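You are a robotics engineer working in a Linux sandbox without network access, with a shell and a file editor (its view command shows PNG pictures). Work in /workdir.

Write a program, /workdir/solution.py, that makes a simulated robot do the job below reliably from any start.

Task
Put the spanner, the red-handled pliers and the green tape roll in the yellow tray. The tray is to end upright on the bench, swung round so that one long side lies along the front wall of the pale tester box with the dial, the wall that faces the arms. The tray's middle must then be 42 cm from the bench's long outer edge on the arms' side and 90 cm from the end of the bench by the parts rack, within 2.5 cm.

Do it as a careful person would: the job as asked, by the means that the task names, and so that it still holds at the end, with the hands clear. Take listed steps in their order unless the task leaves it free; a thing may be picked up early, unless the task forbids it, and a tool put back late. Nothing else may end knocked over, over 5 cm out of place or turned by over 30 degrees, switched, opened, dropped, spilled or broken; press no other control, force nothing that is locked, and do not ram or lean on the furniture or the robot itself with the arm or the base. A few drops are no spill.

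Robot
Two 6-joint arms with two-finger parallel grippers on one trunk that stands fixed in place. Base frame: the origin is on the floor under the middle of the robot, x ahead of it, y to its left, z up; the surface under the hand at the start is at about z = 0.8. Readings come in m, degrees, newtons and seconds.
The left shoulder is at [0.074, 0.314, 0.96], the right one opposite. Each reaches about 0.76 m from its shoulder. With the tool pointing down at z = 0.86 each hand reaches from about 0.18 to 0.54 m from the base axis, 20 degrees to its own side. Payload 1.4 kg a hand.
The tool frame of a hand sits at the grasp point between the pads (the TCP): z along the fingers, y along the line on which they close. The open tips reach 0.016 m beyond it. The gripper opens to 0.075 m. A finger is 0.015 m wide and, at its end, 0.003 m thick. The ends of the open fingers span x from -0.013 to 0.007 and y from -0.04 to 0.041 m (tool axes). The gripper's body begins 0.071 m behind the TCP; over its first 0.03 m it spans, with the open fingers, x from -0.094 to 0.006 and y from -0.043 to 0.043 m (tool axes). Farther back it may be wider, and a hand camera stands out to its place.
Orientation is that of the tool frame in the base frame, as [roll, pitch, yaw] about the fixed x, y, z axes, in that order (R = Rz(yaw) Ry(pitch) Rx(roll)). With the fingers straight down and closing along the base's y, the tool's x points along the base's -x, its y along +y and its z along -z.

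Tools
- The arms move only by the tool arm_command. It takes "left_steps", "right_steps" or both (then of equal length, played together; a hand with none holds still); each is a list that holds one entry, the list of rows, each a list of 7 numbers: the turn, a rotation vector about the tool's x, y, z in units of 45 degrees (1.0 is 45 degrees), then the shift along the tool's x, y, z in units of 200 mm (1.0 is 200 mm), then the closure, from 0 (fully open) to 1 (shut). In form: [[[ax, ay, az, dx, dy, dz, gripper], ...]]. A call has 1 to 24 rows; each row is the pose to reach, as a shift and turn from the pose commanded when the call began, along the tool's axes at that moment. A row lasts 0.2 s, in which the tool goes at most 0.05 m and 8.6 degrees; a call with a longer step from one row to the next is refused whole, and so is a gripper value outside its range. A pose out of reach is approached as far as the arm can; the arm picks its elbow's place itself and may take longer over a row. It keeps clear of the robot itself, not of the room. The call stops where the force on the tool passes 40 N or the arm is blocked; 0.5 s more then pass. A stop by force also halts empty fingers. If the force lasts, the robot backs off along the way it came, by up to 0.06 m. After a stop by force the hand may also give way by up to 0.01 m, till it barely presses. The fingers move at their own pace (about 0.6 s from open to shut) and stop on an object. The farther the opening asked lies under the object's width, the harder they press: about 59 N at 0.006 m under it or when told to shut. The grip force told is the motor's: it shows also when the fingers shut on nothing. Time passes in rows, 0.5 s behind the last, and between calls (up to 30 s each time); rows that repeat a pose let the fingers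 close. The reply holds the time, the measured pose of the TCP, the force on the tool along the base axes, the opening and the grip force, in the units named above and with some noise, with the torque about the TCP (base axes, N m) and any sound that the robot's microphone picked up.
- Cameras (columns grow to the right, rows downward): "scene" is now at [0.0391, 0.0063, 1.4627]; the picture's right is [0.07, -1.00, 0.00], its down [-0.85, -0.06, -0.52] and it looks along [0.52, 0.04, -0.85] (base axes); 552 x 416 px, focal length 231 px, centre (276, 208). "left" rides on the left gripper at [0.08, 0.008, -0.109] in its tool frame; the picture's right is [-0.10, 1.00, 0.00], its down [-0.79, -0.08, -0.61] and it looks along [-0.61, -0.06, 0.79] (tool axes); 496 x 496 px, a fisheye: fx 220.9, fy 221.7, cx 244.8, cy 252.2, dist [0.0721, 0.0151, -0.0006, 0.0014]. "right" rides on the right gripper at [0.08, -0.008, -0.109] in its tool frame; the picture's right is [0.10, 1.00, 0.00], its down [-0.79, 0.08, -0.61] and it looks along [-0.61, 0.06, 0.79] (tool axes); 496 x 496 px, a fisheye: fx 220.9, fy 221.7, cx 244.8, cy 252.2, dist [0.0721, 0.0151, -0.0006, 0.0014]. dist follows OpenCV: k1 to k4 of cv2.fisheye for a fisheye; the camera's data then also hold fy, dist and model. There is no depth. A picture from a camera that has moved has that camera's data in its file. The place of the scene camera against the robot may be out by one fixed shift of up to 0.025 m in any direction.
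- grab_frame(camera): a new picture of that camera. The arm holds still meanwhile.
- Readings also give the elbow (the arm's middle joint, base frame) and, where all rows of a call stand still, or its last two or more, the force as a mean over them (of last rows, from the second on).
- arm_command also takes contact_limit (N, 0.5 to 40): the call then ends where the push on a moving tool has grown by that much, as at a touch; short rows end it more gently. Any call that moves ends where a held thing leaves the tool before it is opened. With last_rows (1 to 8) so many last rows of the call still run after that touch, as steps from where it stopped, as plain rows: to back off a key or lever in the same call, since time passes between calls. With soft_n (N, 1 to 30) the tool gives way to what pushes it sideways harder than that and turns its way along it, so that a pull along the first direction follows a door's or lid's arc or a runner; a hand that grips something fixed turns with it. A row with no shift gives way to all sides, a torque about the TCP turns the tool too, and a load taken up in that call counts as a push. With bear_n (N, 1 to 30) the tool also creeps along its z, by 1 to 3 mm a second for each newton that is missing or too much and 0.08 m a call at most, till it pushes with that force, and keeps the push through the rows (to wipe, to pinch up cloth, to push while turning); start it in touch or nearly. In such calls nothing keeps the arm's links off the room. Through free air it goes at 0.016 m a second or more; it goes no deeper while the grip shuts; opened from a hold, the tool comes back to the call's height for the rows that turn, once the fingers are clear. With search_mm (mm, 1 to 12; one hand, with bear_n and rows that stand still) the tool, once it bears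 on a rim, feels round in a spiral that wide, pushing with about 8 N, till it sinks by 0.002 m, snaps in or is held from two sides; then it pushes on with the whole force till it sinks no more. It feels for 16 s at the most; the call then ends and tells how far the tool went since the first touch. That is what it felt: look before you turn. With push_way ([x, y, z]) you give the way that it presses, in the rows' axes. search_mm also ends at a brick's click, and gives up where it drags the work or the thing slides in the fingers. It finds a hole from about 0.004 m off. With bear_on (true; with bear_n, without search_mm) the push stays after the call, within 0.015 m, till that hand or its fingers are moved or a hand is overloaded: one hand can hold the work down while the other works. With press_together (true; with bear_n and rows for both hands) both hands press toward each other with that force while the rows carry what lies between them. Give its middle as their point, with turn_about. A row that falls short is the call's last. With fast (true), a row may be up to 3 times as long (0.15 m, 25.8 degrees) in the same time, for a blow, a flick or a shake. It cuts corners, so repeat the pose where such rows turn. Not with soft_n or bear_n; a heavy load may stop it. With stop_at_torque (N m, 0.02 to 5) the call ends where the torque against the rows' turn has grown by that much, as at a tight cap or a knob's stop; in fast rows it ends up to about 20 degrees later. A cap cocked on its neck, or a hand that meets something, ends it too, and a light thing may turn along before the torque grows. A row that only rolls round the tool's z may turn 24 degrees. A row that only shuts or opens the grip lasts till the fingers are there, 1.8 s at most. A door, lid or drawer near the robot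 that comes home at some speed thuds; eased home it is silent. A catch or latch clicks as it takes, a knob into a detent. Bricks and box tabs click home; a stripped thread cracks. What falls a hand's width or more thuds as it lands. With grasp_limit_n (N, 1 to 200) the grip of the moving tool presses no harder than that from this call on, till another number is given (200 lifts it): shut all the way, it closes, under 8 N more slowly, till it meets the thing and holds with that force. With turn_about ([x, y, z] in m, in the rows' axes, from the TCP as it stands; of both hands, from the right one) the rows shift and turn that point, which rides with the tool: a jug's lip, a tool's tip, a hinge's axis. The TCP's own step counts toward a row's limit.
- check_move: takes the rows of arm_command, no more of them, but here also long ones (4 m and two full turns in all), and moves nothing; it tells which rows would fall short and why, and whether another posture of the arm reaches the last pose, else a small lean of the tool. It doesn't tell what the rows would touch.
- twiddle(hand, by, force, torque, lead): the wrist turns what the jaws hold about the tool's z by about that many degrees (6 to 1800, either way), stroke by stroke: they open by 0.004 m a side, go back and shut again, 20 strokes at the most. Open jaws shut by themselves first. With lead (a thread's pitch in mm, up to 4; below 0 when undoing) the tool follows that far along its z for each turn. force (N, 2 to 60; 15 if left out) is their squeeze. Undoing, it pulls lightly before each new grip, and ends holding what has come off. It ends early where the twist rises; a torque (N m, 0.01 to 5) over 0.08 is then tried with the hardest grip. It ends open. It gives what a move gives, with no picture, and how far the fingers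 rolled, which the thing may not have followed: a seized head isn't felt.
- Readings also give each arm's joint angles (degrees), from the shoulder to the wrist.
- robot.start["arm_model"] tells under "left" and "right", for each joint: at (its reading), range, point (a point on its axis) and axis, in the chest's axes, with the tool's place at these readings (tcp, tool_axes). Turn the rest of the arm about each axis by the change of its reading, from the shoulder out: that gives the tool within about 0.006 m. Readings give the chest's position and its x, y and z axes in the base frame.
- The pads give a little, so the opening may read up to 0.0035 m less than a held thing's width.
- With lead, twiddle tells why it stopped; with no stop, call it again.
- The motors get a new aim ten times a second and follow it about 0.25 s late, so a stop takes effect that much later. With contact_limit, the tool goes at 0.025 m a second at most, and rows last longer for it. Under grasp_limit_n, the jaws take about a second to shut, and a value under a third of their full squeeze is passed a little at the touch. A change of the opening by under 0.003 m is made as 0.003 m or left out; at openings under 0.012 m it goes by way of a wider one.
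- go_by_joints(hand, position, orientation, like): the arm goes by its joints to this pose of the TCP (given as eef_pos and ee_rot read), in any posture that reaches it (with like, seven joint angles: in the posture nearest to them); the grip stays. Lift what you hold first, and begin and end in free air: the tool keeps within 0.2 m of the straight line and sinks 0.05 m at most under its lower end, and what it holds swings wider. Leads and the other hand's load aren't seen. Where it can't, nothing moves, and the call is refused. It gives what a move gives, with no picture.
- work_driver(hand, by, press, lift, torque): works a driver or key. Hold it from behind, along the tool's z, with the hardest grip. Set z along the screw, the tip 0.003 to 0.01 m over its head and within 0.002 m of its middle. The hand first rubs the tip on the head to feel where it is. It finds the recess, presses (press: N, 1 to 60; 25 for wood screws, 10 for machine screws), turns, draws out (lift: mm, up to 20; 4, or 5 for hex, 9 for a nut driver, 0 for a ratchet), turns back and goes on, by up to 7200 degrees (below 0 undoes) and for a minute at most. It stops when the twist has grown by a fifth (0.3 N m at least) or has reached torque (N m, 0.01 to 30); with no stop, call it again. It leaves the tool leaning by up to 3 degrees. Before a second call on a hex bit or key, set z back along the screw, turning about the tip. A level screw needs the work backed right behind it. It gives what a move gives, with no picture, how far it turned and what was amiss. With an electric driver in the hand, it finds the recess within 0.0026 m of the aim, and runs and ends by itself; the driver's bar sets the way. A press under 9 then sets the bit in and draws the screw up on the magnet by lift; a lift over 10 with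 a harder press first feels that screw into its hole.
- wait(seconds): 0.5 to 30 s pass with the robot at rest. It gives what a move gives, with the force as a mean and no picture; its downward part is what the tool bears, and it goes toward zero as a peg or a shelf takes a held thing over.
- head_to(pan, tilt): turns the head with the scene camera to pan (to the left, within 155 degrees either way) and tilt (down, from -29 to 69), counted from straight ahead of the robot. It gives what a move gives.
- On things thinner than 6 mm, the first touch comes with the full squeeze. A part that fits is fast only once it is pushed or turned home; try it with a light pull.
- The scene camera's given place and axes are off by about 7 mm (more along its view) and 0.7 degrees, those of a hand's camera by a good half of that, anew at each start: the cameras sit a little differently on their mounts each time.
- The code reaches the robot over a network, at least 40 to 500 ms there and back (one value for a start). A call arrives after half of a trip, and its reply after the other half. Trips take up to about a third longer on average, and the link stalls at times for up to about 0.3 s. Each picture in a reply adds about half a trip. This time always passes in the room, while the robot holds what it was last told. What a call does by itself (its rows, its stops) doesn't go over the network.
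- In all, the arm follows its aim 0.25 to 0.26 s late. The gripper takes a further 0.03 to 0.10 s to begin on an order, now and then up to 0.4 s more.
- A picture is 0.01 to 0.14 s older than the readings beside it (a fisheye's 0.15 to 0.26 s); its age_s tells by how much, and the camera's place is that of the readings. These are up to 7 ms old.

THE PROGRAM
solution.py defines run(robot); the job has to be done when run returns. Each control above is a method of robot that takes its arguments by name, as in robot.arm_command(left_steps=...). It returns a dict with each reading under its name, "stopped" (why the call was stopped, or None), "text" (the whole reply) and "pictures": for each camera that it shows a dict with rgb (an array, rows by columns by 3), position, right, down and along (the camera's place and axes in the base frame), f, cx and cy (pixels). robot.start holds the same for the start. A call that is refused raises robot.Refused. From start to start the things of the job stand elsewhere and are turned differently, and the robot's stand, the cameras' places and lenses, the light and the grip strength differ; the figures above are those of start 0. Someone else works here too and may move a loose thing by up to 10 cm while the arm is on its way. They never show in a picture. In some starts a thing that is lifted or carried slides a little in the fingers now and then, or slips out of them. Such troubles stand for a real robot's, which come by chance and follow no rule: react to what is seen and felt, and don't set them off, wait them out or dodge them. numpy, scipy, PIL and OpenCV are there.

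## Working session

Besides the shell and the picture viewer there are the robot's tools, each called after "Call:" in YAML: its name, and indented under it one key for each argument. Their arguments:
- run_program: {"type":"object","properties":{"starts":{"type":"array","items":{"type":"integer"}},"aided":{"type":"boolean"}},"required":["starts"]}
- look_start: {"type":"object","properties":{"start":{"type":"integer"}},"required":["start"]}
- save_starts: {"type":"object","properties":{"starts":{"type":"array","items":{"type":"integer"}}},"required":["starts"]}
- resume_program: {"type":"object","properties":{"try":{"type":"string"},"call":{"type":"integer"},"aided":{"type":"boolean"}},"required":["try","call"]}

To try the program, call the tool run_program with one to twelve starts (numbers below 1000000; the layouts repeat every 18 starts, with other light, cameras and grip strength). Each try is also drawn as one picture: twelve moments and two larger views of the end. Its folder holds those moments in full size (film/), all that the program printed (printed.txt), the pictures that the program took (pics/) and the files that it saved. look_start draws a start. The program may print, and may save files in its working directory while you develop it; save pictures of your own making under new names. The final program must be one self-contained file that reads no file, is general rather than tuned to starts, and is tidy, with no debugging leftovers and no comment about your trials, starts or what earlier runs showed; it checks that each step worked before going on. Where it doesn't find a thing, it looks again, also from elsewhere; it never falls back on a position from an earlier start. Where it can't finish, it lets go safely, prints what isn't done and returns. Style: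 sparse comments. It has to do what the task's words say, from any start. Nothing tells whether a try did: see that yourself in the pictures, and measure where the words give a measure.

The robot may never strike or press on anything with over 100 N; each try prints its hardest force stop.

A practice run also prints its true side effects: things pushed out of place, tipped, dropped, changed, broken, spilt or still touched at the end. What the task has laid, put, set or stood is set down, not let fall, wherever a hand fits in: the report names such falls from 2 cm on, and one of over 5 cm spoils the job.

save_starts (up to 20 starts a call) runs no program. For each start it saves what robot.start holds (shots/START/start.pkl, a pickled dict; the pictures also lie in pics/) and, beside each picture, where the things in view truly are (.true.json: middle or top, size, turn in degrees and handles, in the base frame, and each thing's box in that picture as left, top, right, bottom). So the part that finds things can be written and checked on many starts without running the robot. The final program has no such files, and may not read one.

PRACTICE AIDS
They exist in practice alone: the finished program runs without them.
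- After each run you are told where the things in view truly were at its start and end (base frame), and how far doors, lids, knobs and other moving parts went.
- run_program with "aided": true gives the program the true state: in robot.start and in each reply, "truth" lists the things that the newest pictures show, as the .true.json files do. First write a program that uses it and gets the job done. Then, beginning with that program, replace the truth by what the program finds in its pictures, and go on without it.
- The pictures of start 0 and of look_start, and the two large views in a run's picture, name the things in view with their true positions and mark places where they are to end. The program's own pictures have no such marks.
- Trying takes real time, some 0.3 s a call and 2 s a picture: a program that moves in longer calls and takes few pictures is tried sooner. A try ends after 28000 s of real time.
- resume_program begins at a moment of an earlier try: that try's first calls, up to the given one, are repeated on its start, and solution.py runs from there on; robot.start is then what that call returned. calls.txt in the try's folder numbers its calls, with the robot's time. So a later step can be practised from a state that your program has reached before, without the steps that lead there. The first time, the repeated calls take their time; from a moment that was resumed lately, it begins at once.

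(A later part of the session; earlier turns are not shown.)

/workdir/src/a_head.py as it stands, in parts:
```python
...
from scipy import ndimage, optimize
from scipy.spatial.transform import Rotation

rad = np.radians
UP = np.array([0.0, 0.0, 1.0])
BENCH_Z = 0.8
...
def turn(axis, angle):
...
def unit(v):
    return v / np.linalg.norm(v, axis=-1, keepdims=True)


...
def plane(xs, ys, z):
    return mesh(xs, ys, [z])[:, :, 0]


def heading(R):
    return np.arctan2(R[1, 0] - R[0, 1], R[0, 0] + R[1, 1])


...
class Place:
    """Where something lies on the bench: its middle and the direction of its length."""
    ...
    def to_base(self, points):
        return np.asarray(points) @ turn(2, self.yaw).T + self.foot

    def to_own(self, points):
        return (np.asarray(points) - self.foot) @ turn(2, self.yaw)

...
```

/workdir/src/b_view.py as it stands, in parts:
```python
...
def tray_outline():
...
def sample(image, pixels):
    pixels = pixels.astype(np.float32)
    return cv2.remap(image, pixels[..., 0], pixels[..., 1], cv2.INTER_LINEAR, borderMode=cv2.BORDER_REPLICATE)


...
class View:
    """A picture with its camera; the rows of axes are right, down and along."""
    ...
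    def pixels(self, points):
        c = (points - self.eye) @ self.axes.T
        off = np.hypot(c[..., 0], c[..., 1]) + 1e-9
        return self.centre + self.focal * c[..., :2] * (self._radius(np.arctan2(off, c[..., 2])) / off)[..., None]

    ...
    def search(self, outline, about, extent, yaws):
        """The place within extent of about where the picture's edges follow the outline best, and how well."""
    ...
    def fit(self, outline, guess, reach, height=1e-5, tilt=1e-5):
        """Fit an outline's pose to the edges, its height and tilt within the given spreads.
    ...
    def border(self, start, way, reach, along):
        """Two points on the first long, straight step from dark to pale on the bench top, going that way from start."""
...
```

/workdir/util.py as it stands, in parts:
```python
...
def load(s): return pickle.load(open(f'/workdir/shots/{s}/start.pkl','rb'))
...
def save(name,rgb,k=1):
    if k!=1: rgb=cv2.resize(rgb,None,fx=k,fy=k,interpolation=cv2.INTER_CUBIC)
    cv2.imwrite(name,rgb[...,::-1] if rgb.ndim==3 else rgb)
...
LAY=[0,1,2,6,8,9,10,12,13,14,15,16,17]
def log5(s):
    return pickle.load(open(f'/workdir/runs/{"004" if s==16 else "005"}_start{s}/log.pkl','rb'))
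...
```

View /workdir/v/a.png

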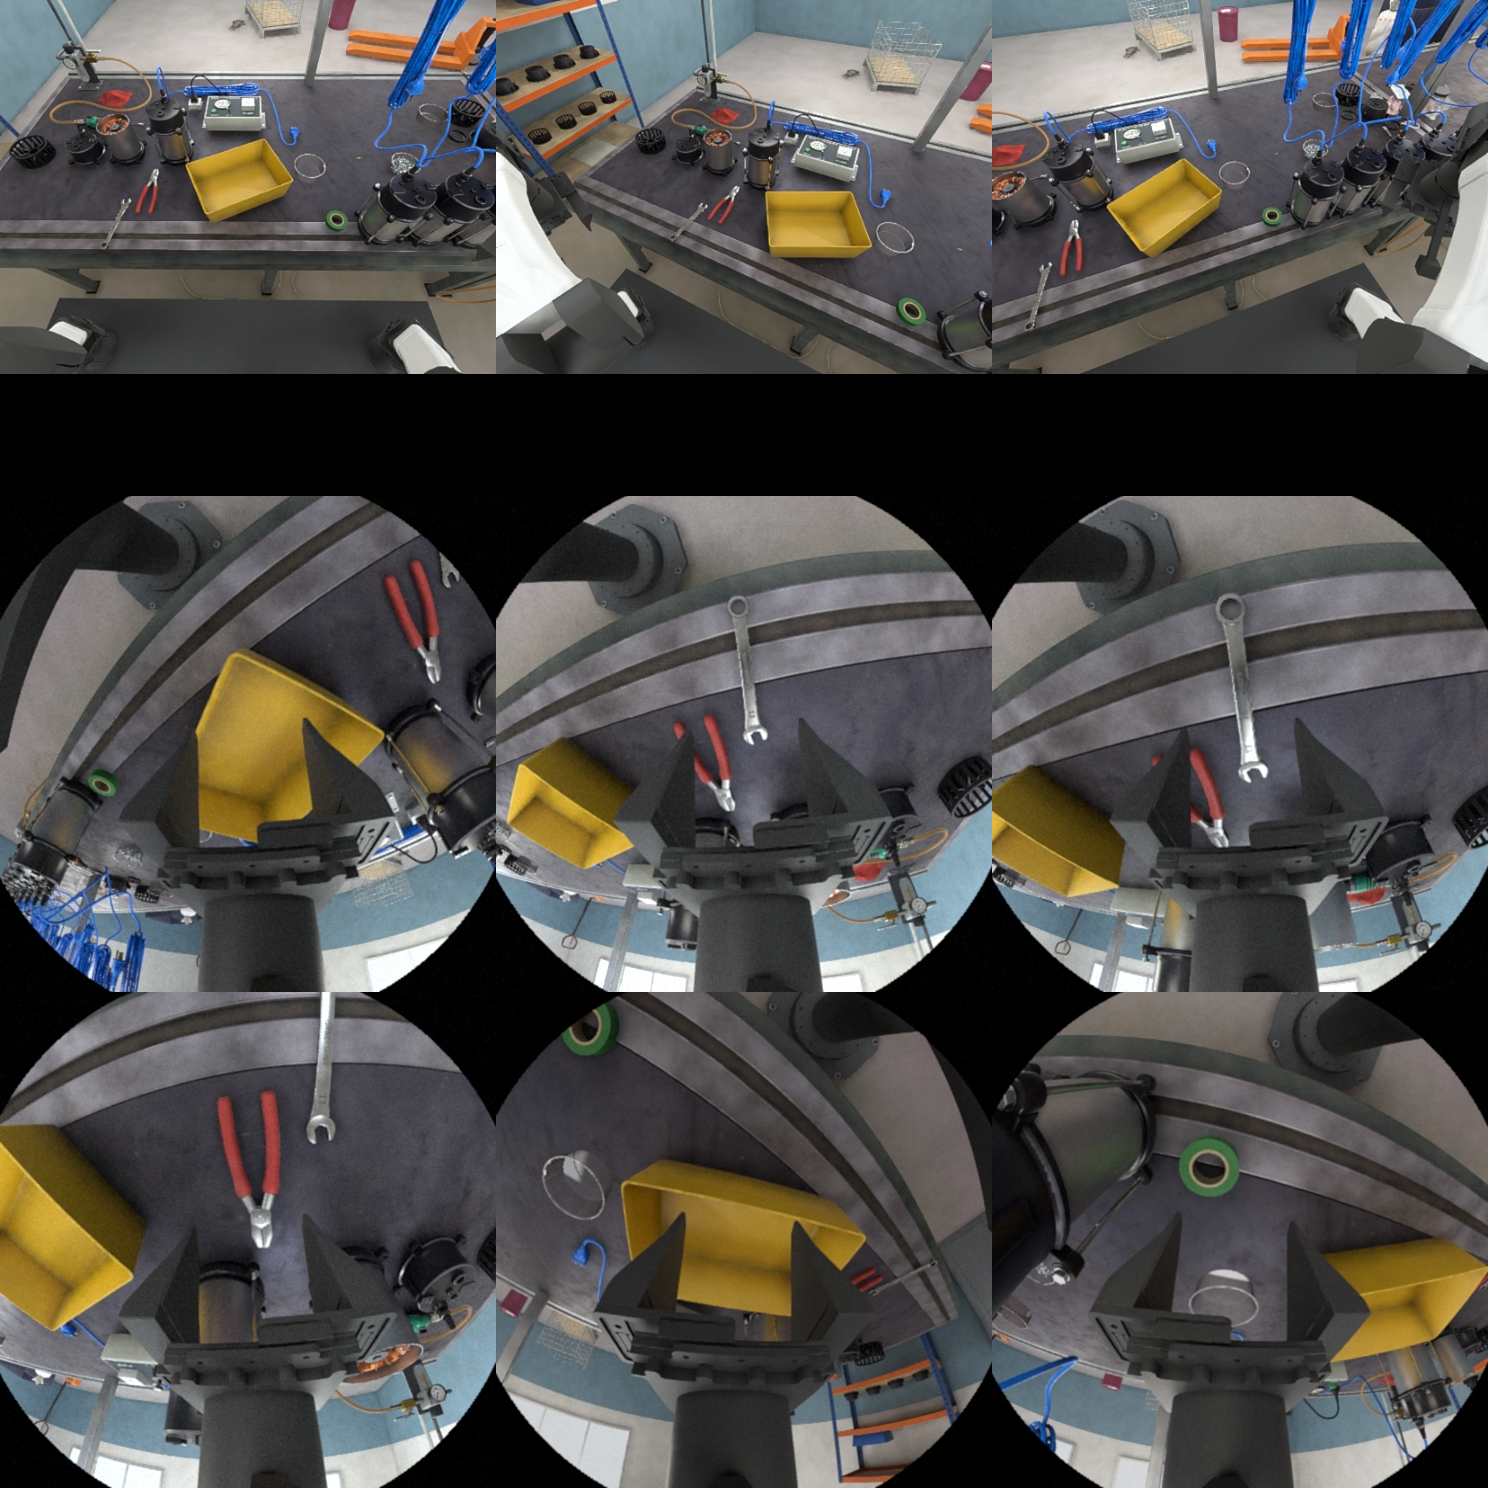

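```bash
cd /workdir; cat > src/c_arm.py <<'E'
# ---------------------------------------------------------------- arms

SIDE = {"left": 1.0, "right": -1.0}
UPPER, FORE, ELBOW_BEND, WRIST = 0.264, 0.2523, rad(13.76), 0.074
WRIST_IN_TOOL = np.array([-0.044, 0.0, -0.1663])
OPEN, TIP = 0.075, 0.016


def shoulder(hand):
    return np.array([0.06, 0.3 * SIDE[hand], 0.96])


def links(hand, q):
    """Shoulder, elbow and the two wrist joints, and the tool's axes."""
    az, a, b, c, d, e = np.moveaxis(np.asarray(q, float), -1, 0)
    slopes = np.stack([np.full_like(a, np.pi / 2), a, a + b - ELBOW_BEND, a + b + c], -1)
    ways = np.stack([np.sin(slopes) * np.cos(az)[..., None], np.sin(slopes) * np.sin(az)[..., None], np.cos(slopes)], -1)
    joints = shoulder(hand) + np.cumsum(ways * np.array([0.02, UPPER, FORE, WRIST])[:, None], -2)
    return joints, turn(2, az) @ turn(1, a + b + c) @ turn(0, d) @ turn(2, e)


def forward(hand, q):
    joints, R = links(hand, q)
    return joints[..., 3, :] - R @ WRIST_IN_TOOL, R


def inverse(hand, p, R):
    """Joint angles for a tool pose, and how far (roughly in m) it lies inside the arm's limits."""
    w = p + R @ WRIST_IN_TOOL - shoulder(hand)
    az = np.arctan2(w[..., 1], w[..., 0])
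    M = turn(2, -az) @ R
    pitch = np.arctan2(M[..., 0, 2], M[..., 2, 2]) % (2 * np.pi)
    d, e = -np.arcsin(np.clip(M[..., 1, 2], -1, 1)), np.arctan2(M[..., 1, 0], M[..., 1, 1])
    r = np.hypot(w[..., 0], w[..., 1]) - 0.02 - WRIST * np.sin(pitch)
    h = w[..., 2] - WRIST * np.cos(pitch)
    span = np.hypot(r, h)
    bend = np.arccos(np.clip((span**2 - UPPER**2 - FORE**2) / (2 * UPPER * FORE), -1, 1))
    a = np.arctan2(r, h) - np.arctan2(FORE * np.sin(bend), UPPER + FORE * np.cos(bend))
    b = bend + ELBOW_BEND
    q = np.stack([az, a, b, pitch - a - b, d, e], -1)
    return q, np.minimum(UPPER + FORE - span, 0.2 * np.min(rad([165, 88, 85, 118]) - abs(q[..., 2:]), -1))


def grip_axes(yaw, pitch=0.0, roll=0.0):
    """Fingers down, closing across yaw, their tips swung forward by pitch and to the left by roll."""
    return turn(2, yaw) @ turn(0, roll) @ turn(1, np.pi - np.asarray(pitch))


def lean_to_reach(hand, p, R):
    """Joint angles for the tool at p, leaning outward from R no more than it has to."""
    out = np.arctan2(*(p - shoulder(hand))[1::-1])
    q, slack = inverse(hand, p, turn(2, out) @ turn(1, -rad(np.arange(80.0))) @ turn(2, -out) @ R)
    return q[np.argmax(np.minimum(slack, 0.012))]


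def folded(hand, outward):
    return rad([outward * SIDE[hand], -30, 104, 83, 0, 0])


def between(vias, count):
    t = np.linspace(0, len(vias) - 1, count)
    return np.stack([np.interp(t, np.arange(len(vias)), column) for column in np.transpose(vias)], -1)


class Arms:
    def __init__(self, robot):
        self.robot, self.now = robot, robot.start
        self.closure = {"left": 0.0, "right": 0.0}

    def pose(self, hand):
        return np.array(self.now[hand + "_eef_pos"]), Rotation.from_euler("xyz", self.now[hand + "_ee_rot"], degrees=True).as_matrix()

    def joints(self, hand):
        return inverse(hand, *self.pose(hand))[0]

    def width(self, hand):
        return self.now[hand + "_width"]

    def send(self, rows, **options):
        steps = {hand + "_steps": [[row + [self.closure[hand]] for row in block.tolist()]] for hand, block in rows.items()}
        self.now = self.robot.arm_command(**steps, **options)
        note("move", n=len(next(iter(rows.values()))), options=options, now=self.now)  #D
        return self.now["stopped"]

    def follow(self, paths, step=0.035, **options):
        """Play paths (points, axes) that begin at the present poses; returns what stopped them, if anything."""
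        cost = 0
        for p, R in paths.values():
            swing = Rotation.from_matrix(R[:-1].transpose(0, 2, 1) @ R[1:]).magnitude()
            cost = np.maximum(cost, np.maximum(np.linalg.norm(np.diff(p, axis=0), axis=1), 0.3 * swing) / step)
        along = np.r_[0, np.cumsum(cost + 1e-6)]
        t = np.linspace(0, 1, int(np.ceil(along[-1] * 1.25)) + 2)
        at = np.interp((t - 0.035 * np.sin(2 * np.pi * t)) * along[-1], along, np.arange(len(along)))
        poses = {hand: (np.stack([np.interp(at, np.arange(len(p)), column) for column in p.T], 1),
                        Slerp(np.arange(len(p)), Rotation.from_matrix(R))(at)) for hand, (p, R) in paths.items()}
        for k in range(0, len(t) - 1, 24):
            rows = {hand: np.c_[(R[k].inv() * R[k + 1:k + 25]).as_rotvec() / rad(45), R[k].inv().apply(p[k + 1:k + 25] - p[k]) / 0.2]
                    for hand, (p, R) in poses.items()}
            if self.send(rows, **options):
                return self.now["stopped"]
        return None

    def swing(self, goals, **options):
        return self.follow({hand: forward(hand, between([self.joints(hand), *vias], 61)) for hand, vias in goals.items()}, **options)

    def line(self, hand, p, R=None, **options):
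        p0, R0 = self.pose(hand)
        return self.follow({hand: (np.array([p0, p]), np.array([R0, R0 if R is None else R]))}, **options)

    def grip(self, hand, opening, **options):
        self.closure[hand] = float(np.clip(1 - opening / OPEN, 0, 1))
        self.send({hand: np.zeros((3, 6))}, **options)
        return self.width(hand)


E
sed -i 's/from scipy.spatial.transform import Rotation$/from scipy.spatial.transform import Rotation, Slerp/' src/a_head.py
cat > src/dev.py <<'E'
import pickle, time
LOG = []
def note(tag, **k):
    if 'now' in k:
        k['now'] = {a: b for a, b in k['now'].items() if a not in ('pictures', 'arm_model')}
    LOG.append(dict(tag=tag, **k))
def dump():
    pickle.dump(LOG, open('log.pkl', 'wb'))
E
cat > src/x_tray1.py <<'E'
def shot(a, cam, tag):
    r = a.robot.grab_frame(camera=cam)
    note('shot', name=tag, cam=cam, pic=r['pictures'][cam], now=r)
    T = {t['name']: t for t in r.get('truth') or []}
    return T
def park(m):
    goals = {}
    for hand in SIDE:
        p, R = m.pose(hand)
        up = lean_to_reach(hand, p + [0, 0, 0.08], R)
        inward = up.copy()
        if hand == 'right':
            inward[0] = rad(30)
            goals[hand] = [up, inward, folded(hand, -30), folded(hand, 50)]
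        else:
            goals[hand] = [up, up, folded(hand, 30), folded(hand, 70)]
    m.swing(goals)
def run(robot):
    try: go(robot)
    finally: dump()
def go(robot):
    a = Arms(robot); park(a)
    robot.head_to(pan=13, tilt=52)
    def tray(tag):
        t = shot(a, 'scene', tag)['parts tray']
        print(tag, np.round(t['centre'], 3), round(t['yaw'], 1), 'F', a.now['right_force'], 'T', a.now['right_torque'], 'w', a.width('right'))
        return Place(*t['centre'][:2], rad(t['yaw']))
    T = tray('start'); shot(a, 'left', 'parked'); shot(a, 'right', 'parked')
    G = Place(T.x + 0.172, T.y - 0.01, rad(-90))
    own = np.array([0.1365, -0.035, 0.065]); Rown = grip_axes(rad(90), rad(40), rad(9.5))
    def at(P, dz=0): return P.to_base(own) + [0, 0, dz], turn(2, P.yaw) @ Rown
    print([inverse('right', *at(P))[1].round(3) for P in (T, G)])
    h = 'right'
    a.swing({h: [folded(h, -30), inverse(h, *at(T, 0.1))[0]]})
    a.line(h, *at(T, 0.06)); shot(a, h, 'over')
    a.grip(h, 0.045)
    a.line(h, *at(T, 0.0), contact_limit=10); a.line(h, *at(T, 0.0))
    shot(a, h, 'down')
    a.grip(h, 0); T1 = tray('gripped'); shot(a, h, 'gripped')
    for k in range(3):
        p, R = a.pose(h); f = 1 / (3 - k)
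        P = Place(T1.x + f * (G.x - T1.x), T1.y + f * (G.y - T1.y), T1.yaw + f * (G.yaw - T1.yaw))
        a.line(h, P.to_base(T1.to_own(p)), turn(2, P.yaw - T1.yaw) @ R, step=0.008)
        print('  want', np.round([P.x, P.y, np.degrees(P.yaw)], 3), a.now['stopped'])
        T1 = tray('step')
    shot(a, h, 'end')
    a.grip(h, 0.04); tray('open')
    p, R = a.pose(h); a.line(h, p + [-0.02, 0, 0.08]); tray('up')
E
cat src/a_head.py src/dev.py src/c_arm.py src/x_tray1.py > solution.py
python3 - <<'E'
exec(open('/workdir/solution.py').read())
for z in (0.815,0.86,0.92,0.95,1.0,1.05):
    print(z,[int(round(180-np.degrees(lean_to_reach('left',np.array([0.06+r,0.3,z]),grip_axes(0))[1:4].sum()))) for r in np.arange(0.2,0.66,0.05)])
for roll in (9.5,-9.5): print(turn(2,rad(-90))@grip_axes(rad(90),rad(40),rad(roll))[:,2])
E
```

```text
0.815 [0, 0, 0, 0, 0, 0, 7, 19, 31, 43]
0.86 [0, 0, 0, 0, 0, 0, 10, 22, 33, 45]
0.92 [0, 0, 0, 0, 0, 3, 15, 26, 37, 49]
0.95 [0, 0, 0, 0, 0, 7, 18, 29, 40, 51]
1.0 [0, 0, 0, 3, 8, 14, 25, 35, 45, 56]
1.05 [10, 8, 9, 12, 16, 22, 32, 42, 51, 62]
[ 0.64278761  0.1264338  -0.7555386 ]
[ 0.64278761 -0.1264338  -0.7555386 ]
```

Call:
run_program:
  starts: [0]
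  aided: true

```text
start 0: the program ran to its end; ended at 44 s after 29 calls; force stops 0; side effects: none; picture: runs/006_start0/film.png
truly, at the start (base frame, m): spanner middle [0.414, 0.453, 0.804], turned -80.0 degrees; parts tray middle [0.52, 0.02, 0.845], turned -65.0 degrees; pliers middle [0.374, 0.277, 0.808], turned 3.0 degrees; insulating tape middle [0.399, -0.208, 0.809], turned -28.0 degrees; bench end top [0.87, 0.27, 0.8], turned -90.0 degrees; long bolt middle [0.418, -0.347, 0.893], turned -86.0 degrees; tub at the bench end middle [0.59, -0.22, 0.821], turned -90.0 degrees; finished motor middle [0.375, -0.397, 0.875], turned -86.0 degrees; pump cord middle [0.525, -0.402, 1.021]; long bolt middle [0.325, -0.354, 0.893], turned -86.0 degrees; motor cover middle [0.375, -0.397, 0.996], turned -86.0 degrees; long bolt middle [0.32, -0.488, 0.893], turned -82.0 degrees; finished motor middle [0.373, -0.528, 0.875], turned -82.0 degrees; motor cover middle [0.373, -0.528, 0.996], turned -82.0 degrees; screw tub middle [0.611, -0.558, 0.817], turned -90.0 degrees; pump cord middle [0.554, -0.567, 0.987]
truly, at the end (base frame, m): spanner middle [0.414, 0.453, 0.804], turned -80.0 degrees; parts tray middle [0.615, 0.09, 0.845], turned -65.0 degrees; pliers middle [0.374, 0.277, 0.808], turned 3.0 degrees; insulating tape middle [0.399, -0.208, 0.809], turned -28.0 degrees; tub at the bench end middle [0.59, -0.22, 0.821], turned -90.0 degrees; waiting motor's plug middle [0.782, -0.19, 0.812], turned -91.0 degrees; tester switch middle [0.83, 0.067, 0.883], turned to -0.0 degrees (shut 0.0, open 44.0); long bolt middle [0.686, 0.196, 0.898], turned 30.0 degrees; test button middle [0.83, 0.125, 0.876], slid to -0.0 (shut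 0.0, open 0.004); plug lead middle [0.886, -0.127, 0.808]; long bolt middle [0.77, 0.237, 0.898], turned -64.0 degrees; waiting motor middle [0.708, 0.259, 0.875], turned -64.0 degrees; motor cover middle [0.708, 0.259, 0.996], turned -64.0 degrees; long bolt middle [0.645, 0.28, 0.898], turned -64.0 degrees; long bolt middle [0.418, -0.347, 0.893], turned -86.0 degrees; pump cord middle [0.525, -0.402, 1.021]
truly, parts that move: tester switch turns from 0 (shut) to 44 (open) degrees: -0 at the start, -0 to -0 on the way, -0 at the end; test button slides from 0 (shut) to 4 (open) mm: -0 at the start, -0 to -0 on the way, -0 at the end
start [0.534 0.109 0.845] -65.0 F [1.3, 0.4, -2.2] T [-0.05, -0.01, 0.01] w 0.0749
[np.float64(0.075), np.float64(-0.016)]
gripped [0.528 0.103 0.845] -62.0 F [-0.3, -0.1, 1.8] T [-0.2, 0.2, 0.04] w 0.0026
  want [  0.587   0.102 -71.333] None
step [0.557 0.105 0.846] -64.0 F [-15.2, -7.8, 1.5] T [0.4, -0.59, 0.8] w 0.0029
  want [  0.632   0.102 -77.   ] None
step [0.561 0.104 0.851] -60.0 F [-22.2, -13.6, 5.0] T [1.36, -0.88, 2.5] w 0.0053
  want [  0.706   0.099 -90.   ] None
step [0.602 0.11  0.849] -69.0 F [-2.9, -1.6, 5.4] T [0.79, -0.73, 2.39] w 0.0055
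open [0.614 0.091 0.845] -65.0 F [-2.8, -0.8, 1.8] T [-0.03, 0.14, 0.1] w 0.0396
up [0.615 0.09  0.845] -65.0 F [-0.1, 0.2, -1.7] T [0.04, -0.02, 0.07] w 0.0396
```

View /workdir/runs/006_start0/film.png

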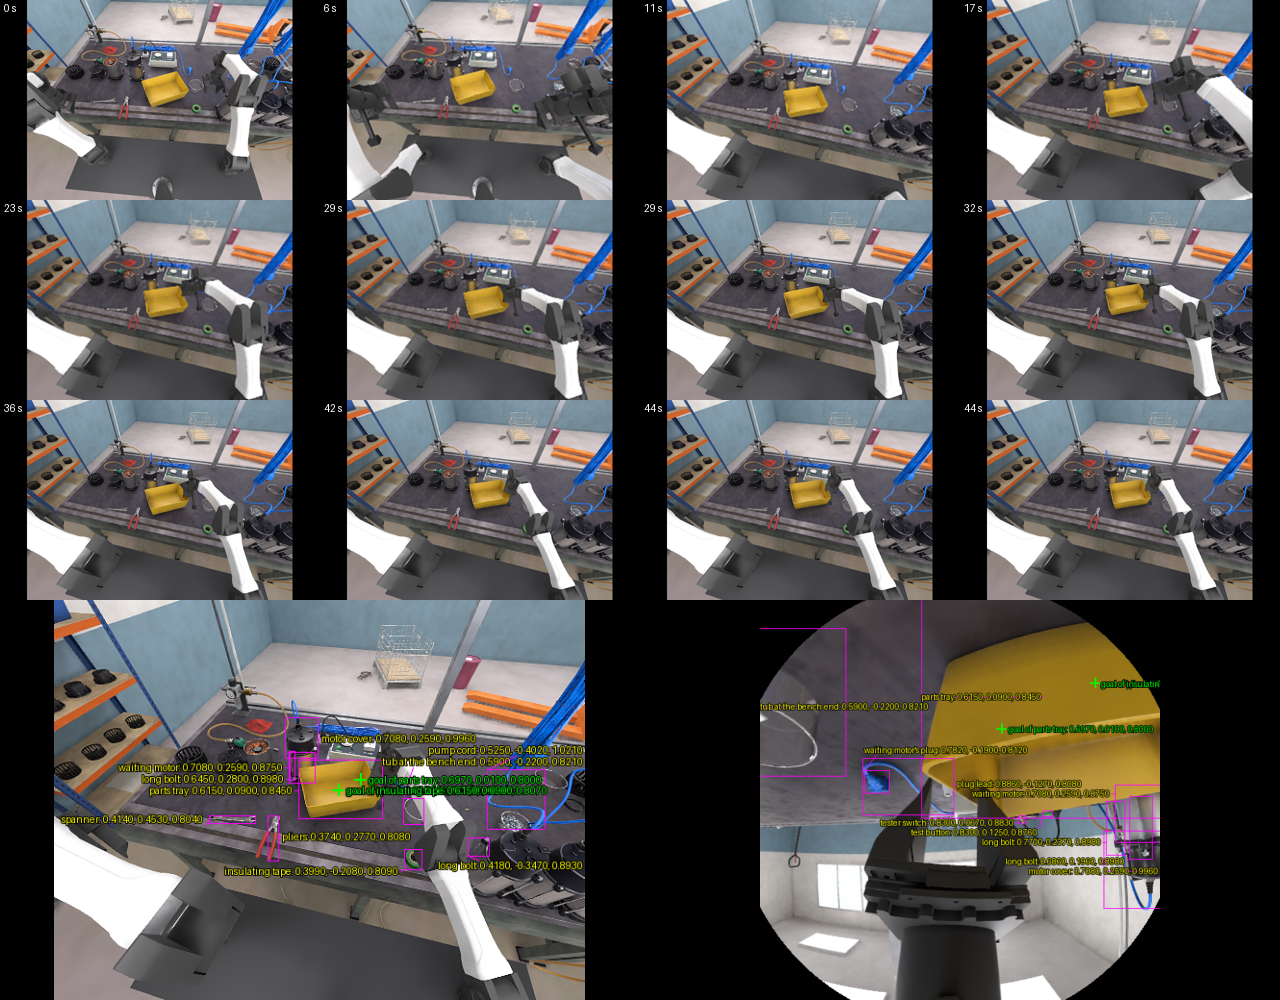

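```bash
cd /workdir; cat >> util.py <<'E'
def log(run): return pickle.load(open(f'/workdir/runs/{run}/log.pkl','rb'))
def montage(ims,n=3,w=496,name='v/a.png'):
    out=[]
    for i in ims:
        i=cv2.resize(i,(w,int(w*i.shape[0]/i.shape[1])),interpolation=cv2.INTER_AREA if w<i.shape[1] else cv2.INTER_CUBIC); out.append(i)
    while len(out)%n: out.append(out[0]*0)
    rows=[]
    for k in range(0,len(out),n):
        h=max(i.shape[0] for i in out[k:k+n]); rows.append(np.hstack([np.pad(i,((0,h-i.shape[0]),(0,0),(0,0))) for i in out[k:k+n]]))
    save(name,np.vstack(rows))
E
python3 - <<'E'
from util import *
L=[e for e in log('006_start0') if e['tag']=='shot']
print([(e['name'],e['cam']) for e in L])
montage([L[i]['pic']['rgb'] for i in (0,1,2,3,4,6)],w=440)
E
head -5 runs/006_start0/calls.txt | cut -c1-300
```

```text
[('start', 'scene'), ('parked', 'left'), ('parked', 'right'), ('over', 'right'), ('down', 'right'), ('gripped', 'scene'), ('gripped', 'right'), ('step', 'scene'), ('step', 'scene'), ('step', 'scene'), ('end', 'right'), ('open', 'scene'), ('up', 'scene')]
1 5.5 s arm_command
2 9.4 s arm_command
3 10.8 s head_to
4 11.0 s grab_frame
5 11.3 s grab_frame
```

View /workdir/v/a.png

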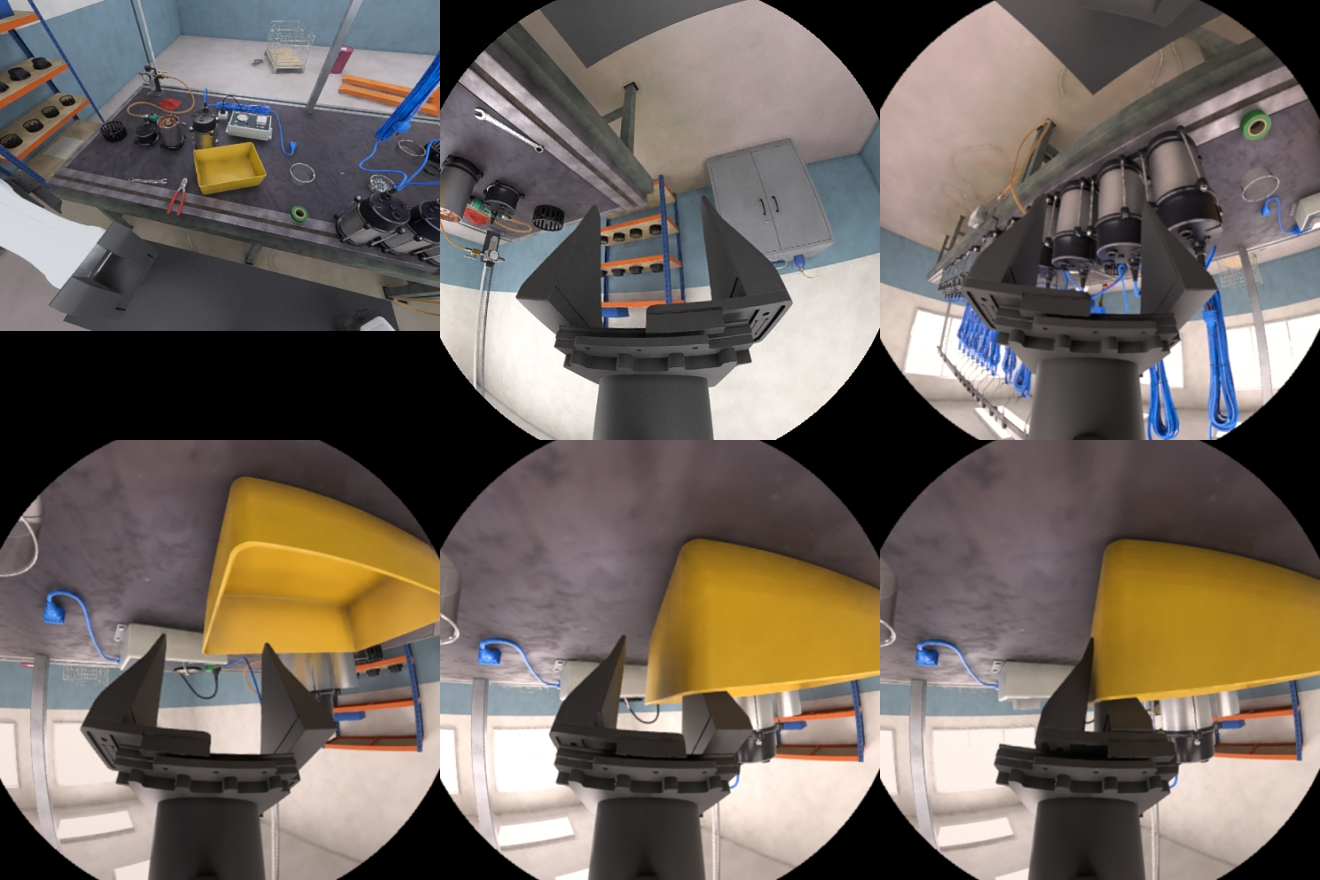

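```bash
cd /workdir; python3 - <<'E'
s=open('src/x_tray1.py').read()
s=s.replace("G = Place(T.x + 0.172, T.y - 0.01, rad(-90))","G = Place(0.692, 0.012, rad(-90)); M = Place(0.56, 0.012, rad(-85))")
s=s.replace("""    for k in range(3):
        p, R = a.pose(h); f = 1 / (3 - k)
        P = Place(T1.x + f * (G.x - T1.x), T1.y + f * (G.y - T1.y), T1.yaw + f * (G.yaw - T1.yaw))
""","""    for P in (M, M, Place(0.63, 0.012, rad(-90)), Place(0.68, 0.012, rad(-90)), G, G):
        p, R = a.pose(h)
""")
open('src/x_tray1.py','w').write(s)
E
cat src/a_head.py src/dev.py src/c_arm.py src/x_tray1.py > solution.py
```

```text
(no output)
```

Call:
run_program:
  starts: [0,1]
  aided: true

```text
start 0: the program ran to its end; ended at 50 s after 34 calls; force stops 0; side effects: none; picture: runs/007_start0/film.png
truly, at the start (base frame, m): spanner middle [0.414, 0.453, 0.804], turned -80.0 degrees; parts tray middle [0.52, 0.02, 0.845], turned -65.0 degrees; pliers middle [0.374, 0.277, 0.808], turned 3.0 degrees; insulating tape middle [0.399, -0.208, 0.809], turned -28.0 degrees; bench end top [0.87, 0.27, 0.8], turned -90.0 degrees; long bolt middle [0.418, -0.347, 0.893], turned -86.0 degrees; tub at the bench end middle [0.59, -0.22, 0.821], turned -90.0 degrees; finished motor middle [0.375, -0.397, 0.875], turned -86.0 degrees; pump cord middle [0.525, -0.402, 1.021]; long bolt middle [0.325, -0.354, 0.893], turned -86.0 degrees; motor cover middle [0.375, -0.397, 0.996], turned -86.0 degrees; long bolt middle [0.32, -0.488, 0.893], turned -82.0 degrees; finished motor middle [0.373, -0.528, 0.875], turned -82.0 degrees; motor cover middle [0.373, -0.528, 0.996], turned -82.0 degrees; screw tub middle [0.611, -0.558, 0.817], turned -90.0 degrees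; pump cord middle [0.554, -0.567, 0.987]
truly, at the end (base frame, m): spanner middle [0.414, 0.453, 0.804], turned -80.0 degrees; parts tray middle [0.692, 0.012, 0.845], turned -90.0 degrees; pliers middle [0.374, 0.277, 0.808], turned 3.0 degrees; insulating tape middle [0.399, -0.208, 0.809], turned -28.0 degrees; tub at the bench end middle [0.59, -0.22, 0.821], turned -90.0 degrees; waiting motor's plug middle [0.782, -0.19, 0.812], turned -91.0 degrees; plug lead middle [0.886, -0.127, 0.808]; pump cord middle [0.525, -0.402, 1.021]; sleeve snip middle [0.661, -0.418, 0.801], turned -89.0 degrees; long bolt middle [0.623, 0.203, 0.898], turned -90.0 degrees; long bolt middle [0.717, 0.203, 0.898], turned -90.0 degrees; finished motor middle [0.375, -0.397, 0.875], turned -86.0 degrees; motor cover middle [0.375, -0.397, 0.996], turned -86.0 degrees; waiting motor middle [0.67, 0.25, 0.875], turned -90.0 degrees; motor cover middle [0.67, 0.25, 0.996], turned -90.0 degrees; cord hank middle [0.626, -0.417, 1.262], turned -90.0 degrees
truly, parts that move: tester switch turns from 0 (shut) to 44 (open) degrees: -0 at the start, -0 to -0 on the way, -0 at the end; test button slides from 0 (shut) to 4 (open) mm: -0 at the start, -0 to -0 on the way, -0 at the end
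start [0.52  0.02  0.845] -65.0 F [3.5, -0.1, 1.8] T [0.0, 0.06, -0.03] w 0.0749
[np.float64(0.117), np.float64(0.026)]
gripped [0.514 0.015 0.845] -62.0 F [-1.9, -0.7, 1.5] T [-0.23, 0.11, -0.02] w 0.0026
  want [ 5.6e-01  1.2e-02 -8.5e+01] None
step [0.562 0.009 0.845] -83.0 F [3.8, 0.7, 0.6] T [-0.06, 0.22, 0.18] w 0.0026
  want [ 5.6e-01  1.2e-02 -8.5e+01] None
step [0.563 0.009 0.845] -86.0 F [4.5, -0.4, 2.0] T [0.03, 0.27, 0.16] w 0.0026
  want [ 6.3e-01  1.2e-02 -9.0e+01] None
step [0.619 0.022 0.845] -89.0 F [-6.9, -2.4, 0.1] T [0.09, -0.23, 0.13] w 0.0026
  want [ 6.8e-01  1.2e-02 -9.0e+01] None
step [0.681 0.012 0.845] -90.0 F [-9.8, -1.7, -0.6] T [0.08, -0.21, 0.1] w 0.0026
  want [ 6.92e-01  1.20e-02 -9.00e+01] None
step [0.692 0.012 0.845] -90.0 F [-9.5, -2.8, 0.2] T [0.1, -0.26, 0.08] w 0.0026
  want [ 6.92e-01  1.20e-02 -9.00e+01] None
step [0.692 0.012 0.845] -90.0 F [-7.9, -1.2, -0.6] T [0.08, -0.21, 0.04] w 0.0026
open [0.692 0.012 0.845] -90.0 F [-5.9, -1.2, -0.3] T [0.04, -0.07, 0.04] w 0.0396
up [0.692 0.012 0.845] -90.0 F [-5.6, -1.8, -2.9] T [0.03, -0.11, 0.05] w 0.0396

start 1: the program ran to its end; ended at 45 s after 34 calls; force stops 0; side effects: none; picture: runs/007_start1/film.png
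truly, at the start (base frame, m): spanner middle [0.401, 0.405, 0.804], turned 175.0 degrees; parts tray middle [0.52, 0.02, 0.845], turned -65.0 degrees; pliers middle [0.373, 0.254, 0.808], turned 14.0 degrees; insulating tape middle [0.476, -0.227, 0.809], turned -149.0 degrees; bench end top [0.87, 0.27, 0.8], turned -90.0 degrees; long bolt middle [0.418, -0.347, 0.893], turned -86.0 degrees; tub at the bench end middle [0.59, -0.22, 0.821], turned -90.0 degrees; finished motor middle [0.375, -0.397, 0.875], turned -86.0 degrees; long bolt middle [0.425, -0.44, 0.893], turned -86.0 degrees; pump cord middle [0.525, -0.402, 1.021]; long bolt middle [0.325, -0.354, 0.893], turned -86.0 degrees; motor cover middle [0.375, -0.397, 0.996], turned -86.0 degrees; long bolt middle [0.32, -0.488, 0.893], turned -82.0 degrees; finished motor middle [0.373, -0.528, 0.875], turned -82.0 degrees; motor cover middle [0.373, -0.528, 0.996], turned -82.0 degrees; pump cord middle [0.554, -0.567, 0.987]
truly, at the end (base frame, m): spanner middle [0.401, 0.405, 0.804], turned 175.0 degrees; parts tray middle [0.695, 0.011, 0.845], turned -90.0 degrees; pliers middle [0.373, 0.254, 0.808], turned 14.0 degrees; insulating tape middle [0.476, -0.227, 0.809], turned -149.0 degrees; tub at the bench end middle [0.59, -0.22, 0.821], turned -90.0 degrees; waiting motor's plug middle [0.782, -0.19, 0.812], turned -91.0 degrees; plug lead middle [0.886, -0.127, 0.808]; sleeve snip middle [0.661, -0.418, 0.801], turned -89.0 degrees; pump cord middle [0.525, -0.402, 1.021]; long bolt middle [0.623, 0.203, 0.898], turned -90.0 degrees; long bolt middle [0.717, 0.203, 0.898], turned -90.0 degrees; finished motor middle [0.375, -0.397, 0.875], turned -86.0 degrees; motor cover middle [0.375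, -0.397, 0.996], turned -86.0 degrees; waiting motor middle [0.67, 0.25, 0.875], turned -90.0 degrees; motor cover middle [0.67, 0.25, 0.996], turned -90.0 degrees; cord hank middle [0.626, -0.417, 1.262], turned -90.0 degrees
truly, parts that move: test button slides from 0 (shut) to 4 (open) mm: -0 at the start, -0 to -0 on the way, -0 at the end
start [0.52  0.02  0.845] -65.0 F [1.2, 0.1, 1.8] T [-0.01, -0.05, 0.07] w 0.075
[np.float64(0.117), np.float64(0.026)]
gripped [0.52  0.014 0.845] -64.0 F [0.8, 0.6, 1.1] T [-0.03, 0.28, -0.04] w 0.0027
  want [ 5.6e-01  1.2e-02 -8.5e+01] None
step [0.556 0.017 0.845] -82.0 F [3.7, 0.8, 1.5] T [0.27, 0.24, 0.3] w 0.0027
  want [ 5.6e-01  1.2e-02 -8.5e+01] None
step [0.563 0.014 0.845] -85.0 F [2.6, -0.7, 0.8] T [0.4, 0.24, 0.38] w 0.0027
  want [ 6.3e-01  1.2e-02 -9.0e+01] None
step [0.619 0.015 0.845] -89.0 F [-7.2, -1.2, 0.2] T [0.41, -0.01, 0.21] w 0.0027
  want [ 6.8e-01  1.2e-02 -9.0e+01] None
step [0.683 0.009 0.845] -91.0 F [-11.1, -3.5, -0.4] T [0.35, -0.01, 0.16] w 0.0027
  want [ 6.92e-01  1.20e-02 -9.00e+01] None
step [0.695 0.011 0.846] -91.0 F [-10.6, -2.1, 0.0] T [0.34, -0.08, 0.13] w 0.0027
  want [ 6.92e-01  1.20e-02 -9.00e+01] None
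step [0.695 0.011 0.846] -90.0 F [-2.5, 1.2, 0.6] T [0.29, -0.04, -0.01] w 0.0027
open [0.695 0.011 0.845] -90.0 F [1.4, 0.6, 1.2] T [0.1, 0.04, 0.03] w 0.0397
up [0.695 0.011 0.845] -90.0 F [-3.8, -1.1, -2.4] T [0.03, -0.09, 0.08] w 0.0397
```

```bash
cd /workdir; cat > t8.py <<'E'
from util import *
exec(open('src/a_head.py').read()+open('src/b_view.py').read())
np.set_printoptions(precision=4,suppress=True,linewidth=200)
TR=tray_outline()
def calibrate(v):
    t,sc=v.search(TR,Place(0.5,0.0),(0.2,0.25),rad(np.arange(0,180,5)))
    def borders():
        near=v.border((t.x,t.y+0.2),np.pi,(-0.1,0.35),np.arange(-0.55,0.55,0.004)); n=near[:,0].mean()
        far=v.border((n,t.y+0.2),0,(0.55,1.0),np.arange(-0.55,0.55,0.004))
        end=v.border((n,t.y),np.pi/2,(0.55,1.2),np.arange(-(far[:,0].mean()-n)+0.03,-0.03,0.003))
        return near,far,end
    n1,n2,n3=(unit(np.cross(*(l-v.eye))) for l in borders())
    d1=unit(np.cross(n1,n2)); d2=unit(np.cross(n3,d1)); up=np.cross(d1,d2); up*=np.sign(up[2])
    v.axes=v.axes@Rotation.from_rotvec(np.cross(up,UP)).as_matrix().T
    t,sc=v.search(TR,t,(0.05,0.05),t.yaw+rad(np.arange(-6,7,2)))
    f,R,q=v.fit(TR,t,0.02,0.05); v.eye[2]+=BENCH_Z-f[2]
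    t=Place(f[0],f[1],heading(R))
    return t,q,borders()
if __name__=='__main__':
  ims=[]
  for s in LAY:
    e=log5(s)[0]; v=View(e['pic'])
    try: t,q,(near,far,end)=calibrate(v)
    except Trouble as x: print(s,x); continue
    yaw=np.arctan2(*(near[0]-near[1])[1::-1])-np.pi/2
    B=Place(*near.mean(0)[:2],yaw); ty=B.to_own(t.foot)
    print(s,'q %.2f'%q,'near %.4f end %.4f'%(.52-ty[0],B.to_own(end)[:,1].mean()-ty[1]+.02),'yaw %.2f'%np.degrees(yaw))
    P=B.to_base(plane(np.arange(0.45,-0.12,-0.003),ty[1]+np.arange(0.7,-0.6,-0.003),0))
    top=sample(v.rgb,v.pixels(P)); lg=np.log(top+8); d=lg-np.median(lg,1,keepdims=True)
    ims.append(np.clip(128+100*d,0,255).astype('uint8'))
  montage(ims,3,434)
E
python3 t8.py
```

```text
0 q 1.00 near 0.3954 end 0.8745 yaw 0.05
1 q 1.00 near 0.3947 end 0.8887 yaw -0.63
2 q 1.00 near 0.3964 end 0.8785 yaw 0.30
6 q 1.00 near 0.3947 end 0.8825 yaw -0.12
8 q 1.00 near 0.3937 end 0.8806 yaw 0.33
9 q 1.00 near 0.3964 end 0.8747 yaw 0.61
10 q 1.00 near 0.3946 end 0.8829 yaw 0.09
12 q 1.00 near 0.3946 end 0.8859 yaw -0.01
13 q 1.00 near 0.3968 end 0.8742 yaw 0.26
14 q 1.00 near 0.3945 end 0.8883 yaw -0.72
15 q 1.00 near 0.3960 end 0.8773 yaw -0.45
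16 q 1.00 near 0.3964 end 0.8746 yaw -0.31
17 q 1.00 near 0.3956 end 0.8763 yaw -0.01
```

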